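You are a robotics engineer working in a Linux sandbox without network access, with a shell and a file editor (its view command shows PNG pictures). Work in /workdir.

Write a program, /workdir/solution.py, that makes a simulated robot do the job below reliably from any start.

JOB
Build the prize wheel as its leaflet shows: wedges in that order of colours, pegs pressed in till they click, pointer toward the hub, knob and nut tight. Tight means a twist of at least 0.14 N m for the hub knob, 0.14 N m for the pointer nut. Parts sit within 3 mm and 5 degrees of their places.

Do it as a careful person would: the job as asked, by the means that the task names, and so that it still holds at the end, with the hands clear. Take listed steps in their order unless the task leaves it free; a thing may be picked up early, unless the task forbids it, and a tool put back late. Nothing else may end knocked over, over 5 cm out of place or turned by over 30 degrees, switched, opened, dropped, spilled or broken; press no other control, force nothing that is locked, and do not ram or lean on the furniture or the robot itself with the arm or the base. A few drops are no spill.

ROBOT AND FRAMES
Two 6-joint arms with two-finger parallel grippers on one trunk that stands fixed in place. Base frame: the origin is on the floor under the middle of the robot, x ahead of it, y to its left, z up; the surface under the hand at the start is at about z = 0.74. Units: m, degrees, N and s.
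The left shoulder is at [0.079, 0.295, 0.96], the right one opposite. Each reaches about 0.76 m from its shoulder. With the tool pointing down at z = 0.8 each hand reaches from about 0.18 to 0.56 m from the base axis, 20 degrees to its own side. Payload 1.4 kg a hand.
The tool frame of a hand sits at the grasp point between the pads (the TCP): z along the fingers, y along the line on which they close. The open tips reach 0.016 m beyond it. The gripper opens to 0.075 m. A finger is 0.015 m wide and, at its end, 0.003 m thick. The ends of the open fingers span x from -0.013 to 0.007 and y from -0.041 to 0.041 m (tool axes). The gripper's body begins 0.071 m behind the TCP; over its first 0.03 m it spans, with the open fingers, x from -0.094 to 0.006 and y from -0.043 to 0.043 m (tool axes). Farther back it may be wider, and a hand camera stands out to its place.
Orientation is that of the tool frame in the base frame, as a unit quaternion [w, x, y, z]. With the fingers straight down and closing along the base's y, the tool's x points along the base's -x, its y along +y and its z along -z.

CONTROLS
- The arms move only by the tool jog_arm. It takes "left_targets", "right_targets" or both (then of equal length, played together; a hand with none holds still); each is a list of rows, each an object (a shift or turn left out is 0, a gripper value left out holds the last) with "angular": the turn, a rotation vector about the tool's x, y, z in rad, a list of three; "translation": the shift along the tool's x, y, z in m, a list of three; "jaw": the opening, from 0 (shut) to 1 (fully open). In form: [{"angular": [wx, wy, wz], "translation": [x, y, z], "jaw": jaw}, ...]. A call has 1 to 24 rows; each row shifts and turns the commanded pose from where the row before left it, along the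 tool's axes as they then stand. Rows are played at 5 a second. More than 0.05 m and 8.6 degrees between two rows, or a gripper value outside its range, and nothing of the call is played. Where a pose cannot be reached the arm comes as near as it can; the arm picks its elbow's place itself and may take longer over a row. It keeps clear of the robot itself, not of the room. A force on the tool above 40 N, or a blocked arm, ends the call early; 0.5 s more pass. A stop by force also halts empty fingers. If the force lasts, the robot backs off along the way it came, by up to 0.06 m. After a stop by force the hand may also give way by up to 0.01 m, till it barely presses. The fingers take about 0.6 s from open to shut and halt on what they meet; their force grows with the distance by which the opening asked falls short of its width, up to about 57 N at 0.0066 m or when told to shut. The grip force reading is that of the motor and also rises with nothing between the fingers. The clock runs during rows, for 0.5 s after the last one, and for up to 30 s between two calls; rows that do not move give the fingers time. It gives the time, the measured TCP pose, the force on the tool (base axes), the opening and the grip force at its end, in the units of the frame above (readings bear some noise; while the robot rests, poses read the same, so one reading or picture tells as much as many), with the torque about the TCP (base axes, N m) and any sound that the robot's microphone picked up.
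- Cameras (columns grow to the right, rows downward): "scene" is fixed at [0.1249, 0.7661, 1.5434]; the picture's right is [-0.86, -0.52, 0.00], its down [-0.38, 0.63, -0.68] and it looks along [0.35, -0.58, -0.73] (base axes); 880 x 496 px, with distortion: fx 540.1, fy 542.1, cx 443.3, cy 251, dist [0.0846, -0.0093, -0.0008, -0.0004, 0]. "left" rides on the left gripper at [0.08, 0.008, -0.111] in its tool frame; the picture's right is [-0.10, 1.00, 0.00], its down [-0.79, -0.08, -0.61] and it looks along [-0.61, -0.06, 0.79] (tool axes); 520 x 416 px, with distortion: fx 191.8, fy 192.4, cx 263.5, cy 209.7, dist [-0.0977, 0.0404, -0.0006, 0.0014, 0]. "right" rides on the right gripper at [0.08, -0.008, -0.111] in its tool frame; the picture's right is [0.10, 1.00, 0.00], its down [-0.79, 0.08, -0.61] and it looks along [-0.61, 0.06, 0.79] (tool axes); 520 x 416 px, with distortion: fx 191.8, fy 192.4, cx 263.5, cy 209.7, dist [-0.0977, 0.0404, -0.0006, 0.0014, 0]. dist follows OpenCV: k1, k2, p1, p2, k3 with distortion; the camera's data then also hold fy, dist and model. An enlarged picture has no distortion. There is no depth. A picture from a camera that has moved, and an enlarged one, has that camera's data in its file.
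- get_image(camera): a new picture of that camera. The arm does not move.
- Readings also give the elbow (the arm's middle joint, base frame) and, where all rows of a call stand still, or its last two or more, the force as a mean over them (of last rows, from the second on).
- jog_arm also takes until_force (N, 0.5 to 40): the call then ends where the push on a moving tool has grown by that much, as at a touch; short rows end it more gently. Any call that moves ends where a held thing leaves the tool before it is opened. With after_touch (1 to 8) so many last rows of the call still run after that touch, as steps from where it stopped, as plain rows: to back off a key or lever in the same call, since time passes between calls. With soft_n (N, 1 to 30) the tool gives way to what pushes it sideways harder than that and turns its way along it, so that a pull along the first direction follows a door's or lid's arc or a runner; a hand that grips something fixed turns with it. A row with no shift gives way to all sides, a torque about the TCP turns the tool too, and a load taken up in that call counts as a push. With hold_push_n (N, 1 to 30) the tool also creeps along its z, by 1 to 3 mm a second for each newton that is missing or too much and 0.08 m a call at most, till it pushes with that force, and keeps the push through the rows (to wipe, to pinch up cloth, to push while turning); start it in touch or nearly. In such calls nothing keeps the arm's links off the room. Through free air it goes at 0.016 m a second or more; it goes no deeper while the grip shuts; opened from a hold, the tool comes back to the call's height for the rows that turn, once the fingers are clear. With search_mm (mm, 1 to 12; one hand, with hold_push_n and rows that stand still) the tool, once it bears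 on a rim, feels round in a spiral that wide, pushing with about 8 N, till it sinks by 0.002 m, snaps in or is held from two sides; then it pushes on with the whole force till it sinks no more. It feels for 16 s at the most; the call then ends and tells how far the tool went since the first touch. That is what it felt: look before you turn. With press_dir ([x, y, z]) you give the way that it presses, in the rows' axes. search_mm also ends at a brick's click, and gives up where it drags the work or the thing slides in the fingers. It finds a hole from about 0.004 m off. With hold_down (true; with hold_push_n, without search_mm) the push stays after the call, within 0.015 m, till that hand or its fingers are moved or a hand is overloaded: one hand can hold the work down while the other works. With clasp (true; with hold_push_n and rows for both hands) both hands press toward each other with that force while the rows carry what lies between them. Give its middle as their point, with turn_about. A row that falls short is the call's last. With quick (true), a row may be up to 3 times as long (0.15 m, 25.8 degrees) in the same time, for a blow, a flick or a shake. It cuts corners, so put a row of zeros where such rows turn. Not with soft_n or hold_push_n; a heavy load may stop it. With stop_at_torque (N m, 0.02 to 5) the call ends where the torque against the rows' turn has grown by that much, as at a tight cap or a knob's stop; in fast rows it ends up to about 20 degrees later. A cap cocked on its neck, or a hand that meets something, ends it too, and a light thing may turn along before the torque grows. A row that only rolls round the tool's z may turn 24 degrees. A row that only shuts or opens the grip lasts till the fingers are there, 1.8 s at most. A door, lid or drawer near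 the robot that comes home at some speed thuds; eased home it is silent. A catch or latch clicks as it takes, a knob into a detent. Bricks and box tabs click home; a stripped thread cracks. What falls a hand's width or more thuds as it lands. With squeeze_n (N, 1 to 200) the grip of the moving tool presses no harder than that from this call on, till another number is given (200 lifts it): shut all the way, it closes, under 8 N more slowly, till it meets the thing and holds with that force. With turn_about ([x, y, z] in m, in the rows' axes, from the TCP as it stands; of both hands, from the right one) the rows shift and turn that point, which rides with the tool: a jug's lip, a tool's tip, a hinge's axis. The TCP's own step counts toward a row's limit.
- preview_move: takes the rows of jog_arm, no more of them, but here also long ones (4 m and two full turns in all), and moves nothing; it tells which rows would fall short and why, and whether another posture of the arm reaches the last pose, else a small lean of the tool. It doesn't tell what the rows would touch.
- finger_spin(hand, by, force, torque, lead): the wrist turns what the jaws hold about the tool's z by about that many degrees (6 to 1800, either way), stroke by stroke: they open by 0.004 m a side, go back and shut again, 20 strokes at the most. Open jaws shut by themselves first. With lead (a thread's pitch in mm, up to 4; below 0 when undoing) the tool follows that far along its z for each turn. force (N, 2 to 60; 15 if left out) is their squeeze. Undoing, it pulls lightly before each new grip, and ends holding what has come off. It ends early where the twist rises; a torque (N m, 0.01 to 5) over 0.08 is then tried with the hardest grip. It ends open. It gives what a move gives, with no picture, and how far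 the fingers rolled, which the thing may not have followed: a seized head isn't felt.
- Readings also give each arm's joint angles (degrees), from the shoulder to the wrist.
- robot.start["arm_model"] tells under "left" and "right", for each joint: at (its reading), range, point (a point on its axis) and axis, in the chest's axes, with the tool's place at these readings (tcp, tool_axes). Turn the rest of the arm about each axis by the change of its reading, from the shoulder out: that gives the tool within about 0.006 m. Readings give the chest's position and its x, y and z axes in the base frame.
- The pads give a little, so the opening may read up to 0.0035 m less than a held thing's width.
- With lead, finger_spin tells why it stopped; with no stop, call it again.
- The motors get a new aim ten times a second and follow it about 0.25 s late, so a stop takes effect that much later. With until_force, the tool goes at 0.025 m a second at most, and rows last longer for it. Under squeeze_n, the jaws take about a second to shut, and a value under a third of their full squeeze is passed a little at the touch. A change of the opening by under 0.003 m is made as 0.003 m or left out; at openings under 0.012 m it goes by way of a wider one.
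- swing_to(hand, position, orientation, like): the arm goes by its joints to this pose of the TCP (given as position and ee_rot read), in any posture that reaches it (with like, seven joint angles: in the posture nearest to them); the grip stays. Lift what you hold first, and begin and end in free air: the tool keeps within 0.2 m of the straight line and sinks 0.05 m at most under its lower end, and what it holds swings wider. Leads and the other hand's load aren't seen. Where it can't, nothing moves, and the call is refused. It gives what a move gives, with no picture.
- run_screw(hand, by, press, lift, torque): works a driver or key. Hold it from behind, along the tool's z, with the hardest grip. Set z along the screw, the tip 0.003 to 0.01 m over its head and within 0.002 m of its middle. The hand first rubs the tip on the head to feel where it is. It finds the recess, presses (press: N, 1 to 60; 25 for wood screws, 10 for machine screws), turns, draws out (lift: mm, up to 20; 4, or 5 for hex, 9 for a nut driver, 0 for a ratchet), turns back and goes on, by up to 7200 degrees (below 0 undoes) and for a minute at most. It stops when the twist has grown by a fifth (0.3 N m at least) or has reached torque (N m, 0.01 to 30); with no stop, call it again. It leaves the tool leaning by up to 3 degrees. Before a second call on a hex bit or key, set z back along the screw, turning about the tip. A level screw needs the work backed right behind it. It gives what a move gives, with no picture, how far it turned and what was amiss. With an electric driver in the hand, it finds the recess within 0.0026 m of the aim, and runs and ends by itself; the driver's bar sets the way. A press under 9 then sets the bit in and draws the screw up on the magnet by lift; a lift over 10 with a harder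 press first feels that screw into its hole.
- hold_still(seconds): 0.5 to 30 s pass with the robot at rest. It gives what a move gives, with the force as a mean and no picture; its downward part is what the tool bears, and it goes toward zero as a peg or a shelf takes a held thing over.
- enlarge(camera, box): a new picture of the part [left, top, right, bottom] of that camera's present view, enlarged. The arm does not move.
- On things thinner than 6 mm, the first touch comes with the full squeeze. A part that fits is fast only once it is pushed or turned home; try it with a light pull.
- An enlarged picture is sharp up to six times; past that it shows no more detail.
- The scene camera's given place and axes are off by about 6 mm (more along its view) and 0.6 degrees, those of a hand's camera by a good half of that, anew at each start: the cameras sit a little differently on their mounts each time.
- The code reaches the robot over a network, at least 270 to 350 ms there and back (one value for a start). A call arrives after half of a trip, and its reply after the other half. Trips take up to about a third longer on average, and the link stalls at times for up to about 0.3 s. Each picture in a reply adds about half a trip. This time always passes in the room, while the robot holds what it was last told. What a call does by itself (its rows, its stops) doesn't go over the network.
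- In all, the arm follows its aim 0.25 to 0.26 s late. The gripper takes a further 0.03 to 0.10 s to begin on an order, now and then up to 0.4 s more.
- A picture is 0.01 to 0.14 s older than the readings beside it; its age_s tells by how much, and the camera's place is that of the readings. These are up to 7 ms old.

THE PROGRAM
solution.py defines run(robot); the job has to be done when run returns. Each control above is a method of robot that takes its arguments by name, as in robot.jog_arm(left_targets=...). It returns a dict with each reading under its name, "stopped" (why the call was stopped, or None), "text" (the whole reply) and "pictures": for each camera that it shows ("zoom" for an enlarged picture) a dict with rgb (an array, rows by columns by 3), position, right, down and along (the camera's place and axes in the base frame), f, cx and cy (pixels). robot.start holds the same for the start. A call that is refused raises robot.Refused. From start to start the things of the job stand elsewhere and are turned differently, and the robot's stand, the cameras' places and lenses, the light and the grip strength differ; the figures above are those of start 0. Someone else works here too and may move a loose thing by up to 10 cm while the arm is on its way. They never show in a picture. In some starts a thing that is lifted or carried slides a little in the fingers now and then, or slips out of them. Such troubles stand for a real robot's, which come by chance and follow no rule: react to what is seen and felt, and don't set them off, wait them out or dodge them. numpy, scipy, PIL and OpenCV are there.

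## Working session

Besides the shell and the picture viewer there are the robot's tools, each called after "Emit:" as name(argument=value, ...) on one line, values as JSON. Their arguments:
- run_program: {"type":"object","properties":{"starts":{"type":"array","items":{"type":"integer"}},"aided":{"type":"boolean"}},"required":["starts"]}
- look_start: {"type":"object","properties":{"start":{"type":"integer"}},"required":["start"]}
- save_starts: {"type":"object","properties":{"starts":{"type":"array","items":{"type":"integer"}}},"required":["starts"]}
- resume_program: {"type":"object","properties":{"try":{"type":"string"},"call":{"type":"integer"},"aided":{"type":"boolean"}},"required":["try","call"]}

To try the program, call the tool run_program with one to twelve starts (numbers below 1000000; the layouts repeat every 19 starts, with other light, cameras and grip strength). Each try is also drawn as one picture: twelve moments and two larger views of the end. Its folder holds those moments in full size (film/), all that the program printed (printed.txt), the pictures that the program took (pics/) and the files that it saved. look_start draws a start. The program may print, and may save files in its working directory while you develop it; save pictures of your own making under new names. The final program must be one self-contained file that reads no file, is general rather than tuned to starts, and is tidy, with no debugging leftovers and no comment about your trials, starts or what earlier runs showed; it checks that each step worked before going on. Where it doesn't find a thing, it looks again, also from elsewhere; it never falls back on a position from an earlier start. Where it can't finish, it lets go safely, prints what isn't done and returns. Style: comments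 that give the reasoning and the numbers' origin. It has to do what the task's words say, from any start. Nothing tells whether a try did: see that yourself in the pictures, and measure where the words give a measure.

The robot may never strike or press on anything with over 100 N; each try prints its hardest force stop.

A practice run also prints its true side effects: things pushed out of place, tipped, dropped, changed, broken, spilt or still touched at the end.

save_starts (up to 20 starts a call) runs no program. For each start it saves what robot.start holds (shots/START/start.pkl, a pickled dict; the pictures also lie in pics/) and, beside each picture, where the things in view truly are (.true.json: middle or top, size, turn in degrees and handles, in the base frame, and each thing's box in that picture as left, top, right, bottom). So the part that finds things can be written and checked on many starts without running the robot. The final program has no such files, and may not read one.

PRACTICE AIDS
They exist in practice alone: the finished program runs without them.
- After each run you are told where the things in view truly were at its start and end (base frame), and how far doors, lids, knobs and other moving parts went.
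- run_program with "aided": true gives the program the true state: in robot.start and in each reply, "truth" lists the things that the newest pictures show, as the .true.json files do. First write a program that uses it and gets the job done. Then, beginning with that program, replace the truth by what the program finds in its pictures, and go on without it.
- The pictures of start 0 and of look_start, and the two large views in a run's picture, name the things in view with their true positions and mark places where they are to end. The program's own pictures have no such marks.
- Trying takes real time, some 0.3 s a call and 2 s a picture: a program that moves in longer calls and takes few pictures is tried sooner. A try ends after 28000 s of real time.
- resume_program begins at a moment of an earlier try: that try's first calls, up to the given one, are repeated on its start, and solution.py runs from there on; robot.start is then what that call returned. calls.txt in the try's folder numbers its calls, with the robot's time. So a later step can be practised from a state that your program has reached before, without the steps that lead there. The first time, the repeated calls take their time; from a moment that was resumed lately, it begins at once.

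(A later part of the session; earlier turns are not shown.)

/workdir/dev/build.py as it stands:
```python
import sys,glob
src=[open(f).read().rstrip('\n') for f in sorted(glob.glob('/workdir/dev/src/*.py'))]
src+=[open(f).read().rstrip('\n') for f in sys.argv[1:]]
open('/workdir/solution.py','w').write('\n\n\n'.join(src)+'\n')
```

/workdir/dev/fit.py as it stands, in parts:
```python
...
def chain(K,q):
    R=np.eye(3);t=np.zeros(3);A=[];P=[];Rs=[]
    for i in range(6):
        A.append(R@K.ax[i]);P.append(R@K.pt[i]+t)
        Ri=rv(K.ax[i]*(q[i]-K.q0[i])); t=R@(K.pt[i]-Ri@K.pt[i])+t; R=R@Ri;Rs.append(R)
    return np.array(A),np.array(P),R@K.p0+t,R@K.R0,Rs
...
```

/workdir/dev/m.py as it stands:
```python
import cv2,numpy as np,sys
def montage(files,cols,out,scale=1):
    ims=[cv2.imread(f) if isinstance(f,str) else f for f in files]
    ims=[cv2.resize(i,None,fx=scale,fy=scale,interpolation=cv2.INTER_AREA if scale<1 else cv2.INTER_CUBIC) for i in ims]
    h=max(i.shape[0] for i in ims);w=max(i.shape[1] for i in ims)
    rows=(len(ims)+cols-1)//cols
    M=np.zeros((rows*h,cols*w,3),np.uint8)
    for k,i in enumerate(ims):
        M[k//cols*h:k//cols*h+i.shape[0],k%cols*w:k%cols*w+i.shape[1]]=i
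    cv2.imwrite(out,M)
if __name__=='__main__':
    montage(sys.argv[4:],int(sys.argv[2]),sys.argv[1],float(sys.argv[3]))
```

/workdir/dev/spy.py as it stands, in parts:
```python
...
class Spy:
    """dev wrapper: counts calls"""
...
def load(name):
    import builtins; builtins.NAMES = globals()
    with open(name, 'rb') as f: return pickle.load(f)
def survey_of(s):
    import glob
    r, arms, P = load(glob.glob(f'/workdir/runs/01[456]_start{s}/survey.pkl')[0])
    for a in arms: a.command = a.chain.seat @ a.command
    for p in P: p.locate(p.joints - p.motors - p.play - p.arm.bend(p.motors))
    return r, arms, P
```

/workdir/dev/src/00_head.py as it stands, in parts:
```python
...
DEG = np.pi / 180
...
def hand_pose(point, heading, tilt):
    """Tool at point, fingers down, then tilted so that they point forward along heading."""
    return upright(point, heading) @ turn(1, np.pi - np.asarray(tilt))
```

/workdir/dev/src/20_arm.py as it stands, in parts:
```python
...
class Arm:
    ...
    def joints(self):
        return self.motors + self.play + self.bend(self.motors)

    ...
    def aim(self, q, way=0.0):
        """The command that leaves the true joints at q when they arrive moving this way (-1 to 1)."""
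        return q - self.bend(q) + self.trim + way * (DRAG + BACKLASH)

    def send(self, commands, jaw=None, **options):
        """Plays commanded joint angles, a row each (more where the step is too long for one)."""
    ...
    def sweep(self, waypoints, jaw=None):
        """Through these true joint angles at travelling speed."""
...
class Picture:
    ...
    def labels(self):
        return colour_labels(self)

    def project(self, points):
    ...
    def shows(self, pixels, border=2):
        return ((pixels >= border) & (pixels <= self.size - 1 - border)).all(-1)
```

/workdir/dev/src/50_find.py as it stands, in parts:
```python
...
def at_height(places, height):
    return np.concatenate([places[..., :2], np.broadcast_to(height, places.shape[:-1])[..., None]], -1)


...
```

```bash
cd /workdir; cat runs/007_start1/printed.txt | cut -c1-200; echo; cat runs/008_start1/printed.txt | cut -c1-200; echo; cat runs/009_start1/printed.txt | cut -c1-200; ls runs/00[789]_start1 runs/010_start1; head -30 runs/004_start1/printed.txt | cut -c1-160
```

```text
A mean [-1.38  0.08 -1.17] sd [0.46 0.47 0.7 ] q mean [ 0.    0.06  0.2   0.03 -0.09  0.04] sd [0.06 0.19 0.19 0.12 0.05 0.15] real 1.7366265569414412
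B mean [-0.52 -0.1  -1.15] sd [0.9  0.35 0.71] q mean [ 0.02  0.14  0.07 -0.03 -0.06 -0.08] sd [0.07 0.18 0.16 0.09 0.1  0.14] real 2.344598855291094
Traceback (most recent call last):
  File "solution.py", line 84, in run
    play([q+D*(a0+(a1-a0)*k/(n-1))*(-1)**(k//hold) for k in range(n)]+[q])
    ~~~~^^^^^^^^^^^^^^^^^^^^^^^^^^^^^^^^^^^^^^^^^^^^^^^^^^^^^^^^^^^^^^^^^^
  File "solution.py", line 78, in play
    a.r=robot.jog_arm(**{s+'_targets':rows})
        ~~~~~~~~~~~~~^^^^^^^^^^^^^^^^^^^^^^^
Refused: row 2 steps farther than a row can; nothing moved

[[-0.52 -1.21 -2.47 -1.44  0.39 -0.1 ]
 [-1.88  0.34  0.69  0.4   1.4  -0.29]
 [-0.   -4.94 -1.86  0.01  0.01  0.  ]]
A mean [-1.15  0.23 -0.8 ] sd [0.64 0.54 0.5 ] q mean [ 0.01 -0.01  0.21 -0.01  0.02  0.1 ] sd [0.08 0.11 0.18 0.15 0.07 0.13] real 1.6430469240461076
S mean [-1.75 -0.1  -1.23] sd [0.62 0.51 0.88] q mean [ 0.1   0.    0.3  -0.02  0.05  0.12] sd [0.08 0.16 0.17 0.15 0.09 0.15] real 1.0670744010380335
T mean [-1.94  0.19 -0.86] sd [0.62 0.82 1.46] q mean [ 0.07 -0.08  0.33  0.05  0.05  0.03] sd [0.12 0.32 0.24 0.16 0.1  0.19] real 0.9670699834823608
D mean [-1.81 -0.37 -1.46] sd [0.69 0.39 0.95] q mean [ 0.11 -0.02  0.39 -0.13 -0.02  0.09] sd [0.09 0.21 0.15 0.06 0.1  0.14] real 1.652395248413086
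Traceback (most recent call last):
  File "solution.py", line 93, in run
    play([qu-sg_*D*2,qu-sg_*D*2]+[qu+(q-qu)*k/n+sg_*D for k in range(n+1)])
    ~~~~^^^^^^^^^^^^^^^^^^^^^^^^^^^^^^^^^^^^^^^^^^^^^^^^^^^^^^^^^^^^^^^^^^^
  File "solution.py", line 78, in play
    a.r=robot.jog_arm(**{s+'_targets':rows})
        ~~~~~~~~~~~~~^^^^^^^^^^^^^^^^^^^^^^^
Refused: row 1 steps farther than a row can; nothing moved

[[-0.52 -1.21 -2.47 -1.44  0.39 -0.1 ]
 [-1.88  0.34  0.69  0.4   1.4  -0.29]
 [-0.   -4.94 -1.86  0.01  0.01  0.  ]]
fast [ 0.    1.36  2.78 -4.13  0.    0.  ] same [[-1.9 -1.4 -1.8 -0.3 -1.1 -0.4]
 [ 0.6  0.7  0.4  0.2  0.1 -0.2]
 [-1.8 -1.8 -1.6 -2.4 -2.9 -2.6]] mean [-1.31 -0.16 -2.27] sd [0.58 1.09 0.71] q mean [-0.01  0.29  0.1   0.04 -0.14 -0.01] sd [0.13 0.15 0.28 0.33 0.08 0.23]
slow [ 0.    1.19  2.98 -4.17  0.    0.  ] same [[-0.4 -0.4 -0.1  0.3 -0.2  0. ]
 [ 0.  -0.1 -0.7 -0.6 -0.2 -0.3]
 [-1.9 -0.4 -2.2 -1.5 -1.8 -1.1]] mean [ 0.36 -0.43 -2.66] sd [0.42 1.08 0.62] q mean [ 0.02  0.44 -0.14 -0.03 -0.06  0.02] sd [0.13 0.15 0.11 0.16 0.09 0.23]
ramp 0 [-0.01  0.08  0.1   0.16  0.16  0.27  0.28  0.34  0.41  0.4   0.41  0.6   0.61  0.67  0.97  0.97  0.95  0.91  0.76  0.68  0.66  0.6   0.41  0.28  0.02 -0.13]
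ramp 1 [0.01 0.02 0.02 0.03 0.04 0.05 0.08 0.08 0.08 0.1  0.1  0.1  0.52 0.52 0.54 0.56 0.58 0.54 0.5  0.52 0.52 0.58 0.59 0.58 0.53 0.39]
ramp 2 [-0.04 -0.02 -0.02 -0.    0.01  0.01  0.44  0.44  0.44  0.44  0.54  0.57  0.71  0.71  0.71  0.7   0.71  0.69  0.68  0.45  0.48  0.31  0.28  0.26 -0.28 -0.25]
ramp 3 [ 0.   -0.01 -0.01 -0.01  0.01  0.61  0.6   0.59  0.58  0.59  0.59  0.61  0.97  0.97  0.96  0.96  0.96  0.94  0.85  0.85  0.84  0.82  0.82  0.3   0.31  0.31]
ramp 4 [ 0.09  0.02  0.02  0.2   0.2   0.2   0.14  0.14  0.29  0.29  0.3   0.34  0.35  0.35  0.69  0.87  0.99  0.85  0.85  0.67  0.84  0.67  0.41  0.45  0.56 -0.32]
runs/007_start1:
calls.txt
film
film.png
pics
printed.txt
solution.py

runs/008_start1:
calls.txt
film
film.png
pics
printed.txt
solution.py

runs/009_start1:
calls.txt
film
film.png
pics
printed.txt
solution.py

runs/010_start1:
calls.txt
film
film.png
pics
printed.txt
solution.py
go 0.3s t=0.9 p [0.2714 0.0449 0.964 ] err mm [0.2 0.1 0. ] deg [0. 0. 0.] F [0.8, 0.3, -0.6] M [0.04, 0.03, 0.01] gap 0.075 0.0 q [45.2, 19.0, 0.0, 85.8, 74.5,
t: 0.9
left_position: [0.2714, 0.0449, 0.964]
left_ee_rot: [0.007, 0.003, 1.0, -0.002]
left_contact_force: [0.8, 0.3, -0.6]
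left_mean force: [-0.26, -0.31, -0.29]
left_moment: [0.04, 0.03, 0.01]
left_finger_gap: 0.075
left_grasp_force: 0.0
left_joint angles: [45.2, 19.0, 0.0, 85.8, 74.5, 90.4, 45.0]
left_elbow: [0.135, 0.2251, 1.2101]
right_position: [0.3107, -0.243, 0.9627]
right_ee_rot: [0.002, -0.001, 1.0, 0.004]
right_contact_force: [-0.5, 0.1, 0.1]
right_mean force: [0.06, 0.03, 0.31]
right_moment: [-0.02, 0.01, 0.0]
right_finger_gap: 0.075
right_grasp_force: 0.1
right_joint angles: [10.7, 5.9, 0.0, 102.2, 71.5, 89.5, 10.5]
right_elbow: [0.1061, -0.2909, 1.223]
left joints allow a turn about the tool's z of: [170.0, -70.0]
chest position: [0.0001, 0.0001, 0.9602]
chest axes: [[1.0, 0.0, 0.0], [0.0, 1.0, 0.0], [0.0, 0.0, 1.0]]
go 0.6s t=3.1 p [0.3948 0.2504 0.9227] err mm [-5.2  0.4  2.7] deg [ 0.7 -0.2  0.2] F [-5.8, -0.2, -1.1] M [0.08, 0.02, 0.11] gap 0.075 0.1 q [7.7, 25.1, 0.0, 8
t: 3.1
left_position: [0.3948, 0.2504, 0.9227]
left_ee_rot: [0.002, -0.002, 1.0, 0.006]
left_contact_force: [-5.8, -0.2, -1.1]
left_moment: [0.08, 0.02, 0.11]
left_finger_gap: 0.075
```

```bash
cd /workdir; cat > dev/x3.py <<'EOF'
def run(robot):
    old, arms, P = survey_of(1); robot = Spy(robot, old.n)
    for a in arms: a.robot = robot
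    a = arms[0]; rng = np.random.default_rng(0)
    prof = {'step1': [-1, -1, 0], 'step2': [-2, -2, 0], 'ramp': [-1.5, -1.5, -1, -.5, 0], 'decel': [-2, -2, -1, -.5, -.2, 0], 'slow': [-1.2, -1.2, -1, -.8, -.6, -.4, -.2, 0],
            'dith': [1.2, -1, .85, -.7, .6, -.5, .4, -.3, .2, 0]}
    for x, y, z, h, t in [(.42,.13,.16,-25,0),(.5,.2,.2,-10,60)]:
        T = hand_pose([x, y, z], h * DEG, t * DEG); q = a.chain.joints(T)
        a.sweep([q])
        for way in ([0, 0, 0, 1, 1, 0.], [1, 0, 1, 0, 0, 0.]):
          way = np.array(way)
          for name, p in prof.items():
            E = []; O = []
            for k in range(7):
                g = a.joints * (way == 0) + way * (q + rng.normal(0, .3, 6) * DEG); j0 = a.joints
                a.send([a.aim(g + way * u * DEG) for u in p])
                E.append(((a.joints - g) / DEG)[way != 0]); O.append(((a.joints - j0) / DEG)[way == 0])
            print(t, np.nonzero(way)[0], '%-6s' % name, 'mean', np.mean(E, 0).round(2), 'sd', np.std(E, 0).round(2), 'others', np.abs(O).max(0).round(2))
EOF
python dev/build.py dev/spy.py dev/x3.py
```

```text
(no output)
```

Emit:
resume_program(try="014_start1", call=55)

```text
start 1: the program ran to its end; ended at 437 s after 170 calls; force stops 0; side effects: none; picture: runs/018_start1/film.png
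truly, at the start (base frame, m): wheel stand middle [0.54, -0.081, 0.79], turned -90.0 degrees; thrust bearing middle [0.303, 0.042, 0.746], turned 5.0 degrees; wheel disc middle [0.596, 0.203, 0.756], turned 154.0 degrees; prize wedge middle [0.563, -0.271, 0.746], turned 106.0 degrees; prize wedge middle [0.349, -0.373, 0.746], turned 12.0 degrees; prize wedge middle [0.439, -0.36, 0.746], turned 18.0 degrees; prize wedge middle [0.34, -0.266, 0.746], turned -167.0 degrees; prize wedge middle [0.536, -0.399, 0.746], turned -113.0 degrees; prize wedge middle [0.429, -0.255, 0.746], turned -175.0 degrees; hub collar middle [0.355, -0.189, 0.745], turned 147.0 degrees; pointer post middle [0.388, -0.066, 0.77], turned 37.0 degrees; pointer middle [0.429, 0.139, 0.745], turned -164.0 degrees; wheel peg middle [0.327, -0.04, 0.747], turned 144.0 degrees; wheel peg middle [0.557, 0.063, 0.747], turned 164.0 degrees; wheel peg middle [0.414, 0.249, 0.747], turned 85.0 degrees; wheel peg middle [0.4, -0.167, 0.747], turned 159.0 degrees
truly, at the end (base frame, m): wheel stand middle [0.54, -0.081, 0.79], turned -90.0 degrees; thrust bearing middle [0.303, 0.042, 0.746], turned 5.0 degrees; wheel disc middle [0.596, 0.203, 0.756], turned 154.0 degrees; prize wedge middle [0.563, -0.271, 0.746], turned 106.0 degrees; prize wedge middle [0.349, -0.373, 0.746], turned 12.0 degrees; prize wedge middle [0.439, -0.36, 0.746], turned 18.0 degrees; prize wedge middle [0.34, -0.266, 0.746], turned -167.0 degrees; prize wedge middle [0.536, -0.399, 0.746], turned -113.0 degrees; prize wedge middle [0.429, -0.255, 0.746], turned -175.0 degrees; hub collar middle [0.355, -0.189, 0.745], turned 147.0 degrees; pointer post middle [0.388, -0.066, 0.77], turned 37.0 degrees; pointer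 middle [0.429, 0.139, 0.745], turned -164.0 degrees; wheel peg middle [0.327, -0.04, 0.747], turned 144.0 degrees; wheel peg middle [0.557, 0.063, 0.747], turned 164.0 degrees; wheel peg middle [0.414, 0.249, 0.747], turned 85.0 degrees; wheel peg middle [0.4, -0.167, 0.747], turned 159.0 degrees
0 [3 4] step1  mean [-0.22 -0.32] sd [0.15 0.07] others [0.   0.06 0.19 0.06]
0 [3 4] step2  mean [-0.15 -0.36] sd [0.2  0.08] others [0.   0.03 0.15 0.03]
0 [3 4] ramp   mean [-0.32 -0.5 ] sd [0.12 0.14] others [0.03 0.01 0.27 0.01]
0 [3 4] decel  mean [-0.27 -0.66] sd [0.25 0.11] others [0.1  0.01 0.19 0.07]
0 [3 4] slow   mean [ 0.03 -0.61] sd [0.23 0.1 ] others [0.1  0.02 0.3  0.05]
0 [3 4] dith   mean [ 0.51 -0.08] sd [0.11 0.09] others [0.12 0.03 0.43 0.04]
0 [0 2] step1  mean [ 0.13 -0.72] sd [0.09 0.13] others [0.   0.58 0.02 0.17]
0 [0 2] step2  mean [ 0.02 -0.61] sd [0.11 0.22] others [0.03 0.43 0.   0.15]
0 [0 2] ramp   mean [-0.04 -0.89] sd [0.06 0.3 ] others [0.01 0.59 0.   0.23]
0 [0 2] decel  mean [ 0.02 -0.81] sd [0.11 0.28] others [0.02 0.58 0.   0.22]
0 [0 2] slow   mean [ 0.08 -1.34] sd [0.11 0.26] others [0.05 0.85 0.   0.28]
0 [0 2] dith   mean [ 0.27 -0.36] sd [0.12 0.44] others [0.03 0.79 0.05 0.12]
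60 [3 4] step1  mean [ 0.51 -0.2 ] sd [0.19 0.19] others [0.12 0.04 0.52 0.11]
60 [3 4] step2  mean [ 0.24 -0.4 ] sd [0.31 0.19] others [0.14 0.06 0.28 0.08]
60 [3 4] ramp   mean [ 0.12 -0.36] sd [0.24 0.13] others [0.13 0.02 0.27 0.11]
60 [3 4] decel  mean [ 0.14 -0.47] sd [0.35 0.14] others [0.06 0.02 0.34 0.11]
60 [3 4] slow   mean [ 0.16 -0.21] sd [0.2  0.13] others [0.11 0.04 0.06 0.1 ]
60 [3 4] dith   mean [0.88 0.31] sd [0.2  0.17] others [0.21 0.12 0.13 0.19]
60 [0 2] step1  mean [ 0.13 -0.34] sd [0.13 0.22] others [0.35 0.78 0.31 0.13]
60 [0 2] step2  mean [-0.03 -0.17] sd [0.16 0.17] others [0.6  0.79 0.21 0.19]
60 [0 2] ramp   mean [ 0.1 -0.6] sd [0.12 0.1 ] others [0.2  1.12 0.29 0.21]
60 [0 2] decel  mean [ 0.22 -0.84] sd [0.13 0.18] others [0.27 1.1  0.3  0.33]
60 [0 2] slow   mean [ 0.21 -0.76] sd [0.13 0.14] others [0.38 1.09 0.24 0.36]
60 [0 2] dith   mean [ 0.53 -0.34] sd [0.13 0.11] others [0.52 1.33 0.3  0.41]
```

```bash
cd /workdir; sed -n 66,100p runs/008_start1/solution.py | cut -c1-220; sed -n 80,90p runs/007_start1/solution.py | cut -c1-220
```

```text
    for s,sg in(('left',1),('right',-1)):
        a=Arm(robot,s)
        a.go([0.25,0.42*sg,0.97],toolR(0,0),show=False)
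    SG=np.array([1,1,-1,1,1,1]);D=np.radians([0.3,0.8,0.45,0.35,0.5,0.4])
    for s,sg,p,R in(('left',1,[0.42,0.2,0.87],toolR(-20,10)),):
        a=Arm(robot,s);a.p=np.array([0.25,0.42*sg,0.97]);a.R=toolR(0,0);K=Kin(robot.start,s)
        a.go(p,R,show=False);p=np.array(p)
        q0=K.ik(a.p,a.R,np.radians([0,30,90,45,90,0]))
        def play(qs):
            rows=[]
            for q in qs:
                pp,RR=K.fk(q);rows+=a.rows(pp,RR,n=1);a.p,a.R=pp,RR
            a.r=robot.jog_arm(**{s+'_targets':rows})
        print(K.fk(q0,True)[2][:3]*D*1e3)
        rng=np.random.default_rng(0)
        for name,a0,a1,n,hold in(('A',2.0,0.3,16,1),('S',2.0,0.5,7,1),('T',1.4,0.6,7,1),('D',1.5,0.6,16,1)):
            E=[];Q=[];t0=time.time()
            for i in range(14):
                pt=p+rng.uniform(-0.01,0.01,3);q=K.ik(pt,R,q0)
                play([q+D*SG*(a0+(a1-a0)*k/(n-1))*(-1)**(k//hold) for k in range(n)]+[q])
                E.append((a.meas()[0]-pt)*1e3);Q.append(np.degrees(K.ik(*a.meas(),q0)-q))
            print(name,'mean',np.mean(E,0),'sd',np.std(E,0),'q mean',np.mean(Q,0),'sd',np.std(Q,0),'real',(time.time()-t0)/14)
        # descents with direction feed-forward
        for name,n in(('fast',2),('slow',10)):
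            E=[];Q=[]
            for i in range(14):
                pt=p+rng.uniform(-0.01,0.01,3)*(i>5);q=K.ik(pt,R,q0);qu=K.ik(pt+[0,0,0.02],R,q0);sg_=np.sign(q-qu)*(np.abs(q-qu)>0.002)
                play([qu-sg_*D*2,qu-sg_*D*2]+[qu+(q-qu)*k/n+sg_*D for k in range(n+1)])
                E.append((a.meas()[0]-pt)*1e3);Q.append(np.degrees(K.ik(*a.meas(),q0)-q))
            print(name,np.degrees(q-qu),'same',np.array(E[:6]).tolist() and np.array(E[:6]).T,'mean',np.mean(E[6:],0),'sd',np.std(E[6:],0),'q mean',np.mean(Q,0),'sd',np.std(Q,0))
        # single joint fine ramps
        for j,lever in((0,1),(1,1),(2,1),(3,1),(4,1)):
            q=q0.copy();play([q+D*SG*(2-1.5*k/15)*(-1)**k for k in range(16)]+[q])
            p0=a.meas()[0];J=K.fk(q0,True)[2][:3,j];out=[]
            for k in range(26):
        for name,a0,a1,n,hold in(('A',2.0,0.3,16,1),('B',2.0,0.3,23,2),('C',3.0,0.5,23,1),('D',1.5,0.6,23,1)):
            E=[];Q=[];t0=time.time()
            for i in range(14):
                pt=p+rng.uniform(-0.01,0.01,3);q=K.ik(pt,R,q0)
                play([q+D*(a0+(a1-a0)*k/(n-1))*(-1)**(k//hold) for k in range(n)]+[q])
                E.append((a.meas()[0]-pt)*1e3);Q.append(np.degrees(K.ik(*a.meas(),q0)-q))
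            print(name,'mean',np.mean(E,0),'sd',np.std(E,0),'q mean',np.mean(Q,0),'sd',np.std(Q,0),'real',(time.time()-t0)/14)
        # descents with direction feed-forward
        for name,n in(('fast',2),('slow',10)):
            E=[];Q=[]
            for i in range(14):
```

```bash
cd /workdir; df -h . | tail -1; du -sh runs; cat > dev/t.py <<'EOF'
exec(open('dev/lib.py').read())
for s in (1,5,9):
    r,arms,P=survey_of(s);out=[]
    for p in P[:13]:
        tone=np.log(p.rgb.astype(float)+12);px=p.project(at_height(np.mgrid[0.4:0.65:0.01,-0.25:0.5:0.01].reshape(2,-1).T,0.));c,w=px[p.shows(px)].astype(int).T
        k=p.labels[w,c]==0
        m=np.median(tone[w,c][k],axis=0);out.append('%.2f/%.2f/%.2f'%(m.mean(),m[0]-m[1],m[2]-m[1]))
    print(s,*out)
r,arms,out=load('runs/013_start1/geo.pkl')
for n in ('peg','pointer','bearing','disc','wedge','collar'):
    for p in out[n][:2]:
        t=np.log(p.rgb.astype(float)+12);b=np.vstack([t[:8].reshape(-1,3),t[-8:].reshape(-1,3),t[:,:8].reshape(-1,3),t[:,-8:].reshape(-1,3)]);m=np.median(b,axis=0);print(n,p.arm.side,'%.2f/%.2f/%.2f'%(m.mean(),m[0]-m[1],m[2]-m[1]),end='; ')
EOF
python dev/t.py
```

```text
/dev/vda        252G  2.8G   79G   4% /
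1.2G	runs
1 4.75/-0.08/-0.10 4.80/-0.08/-0.10 4.75/-0.08/-0.09 4.72/-0.09/-0.10 4.70/-0.10/-0.10 4.75/-0.09/-0.10 4.76/-0.08/-0.09 4.82/-0.08/-0.10 4.71/-0.09/-0.10 4.70/-0.10/-0.11 4.66/-0.09/-0.09 4.79/-0.08/-0.10 4.74/-0.08/-0.10
5 4.89/-0.07/-0.14 4.88/-0.07/-0.14 4.76/-0.07/-0.14 4.76/-0.07/-0.14 4.88/-0.08/-0.14 4.72/-0.08/-0.14 4.80/-0.07/-0.14 4.81/-0.07/-0.14 4.82/-0.09/-0.14 4.84/-0.08/-0.14 4.79/-0.08/-0.14 4.86/-0.08/-0.14 4.83/-0.07/-0.14
9 4.83/-0.10/-0.07 4.88/-0.10/-0.07 4.80/-0.10/-0.07 4.69/-0.10/-0.07 4.81/-0.10/-0.07 4.83/-0.10/-0.07 4.82/-0.09/-0.06 4.86/-0.09/-0.07 4.76/-0.10/-0.07 4.72/-0.10/-0.07 4.81/-0.11/-0.07 4.79/-0.09/-0.07 4.87/-0.09/-0.07
peg left 4.95/-0.10/-0.11; peg left 4.99/-0.09/-0.10; pointer left 4.93/-0.11/-0.11; pointer left 4.91/-0.09/-0.09; bearing left 4.70/-0.10/-0.11; bearing left 4.76/-0.10/-0.11; disc left 4.91/-0.10/-0.11; disc left 4.93/-0.09/-0.10; wedge right 4.94/-0.10/-0.08; wedge right 4.93/-0.05/-0.07; collar right 4.74/-0.09/-0.09; collar right 4.89/-0.09/-0.08; 
```

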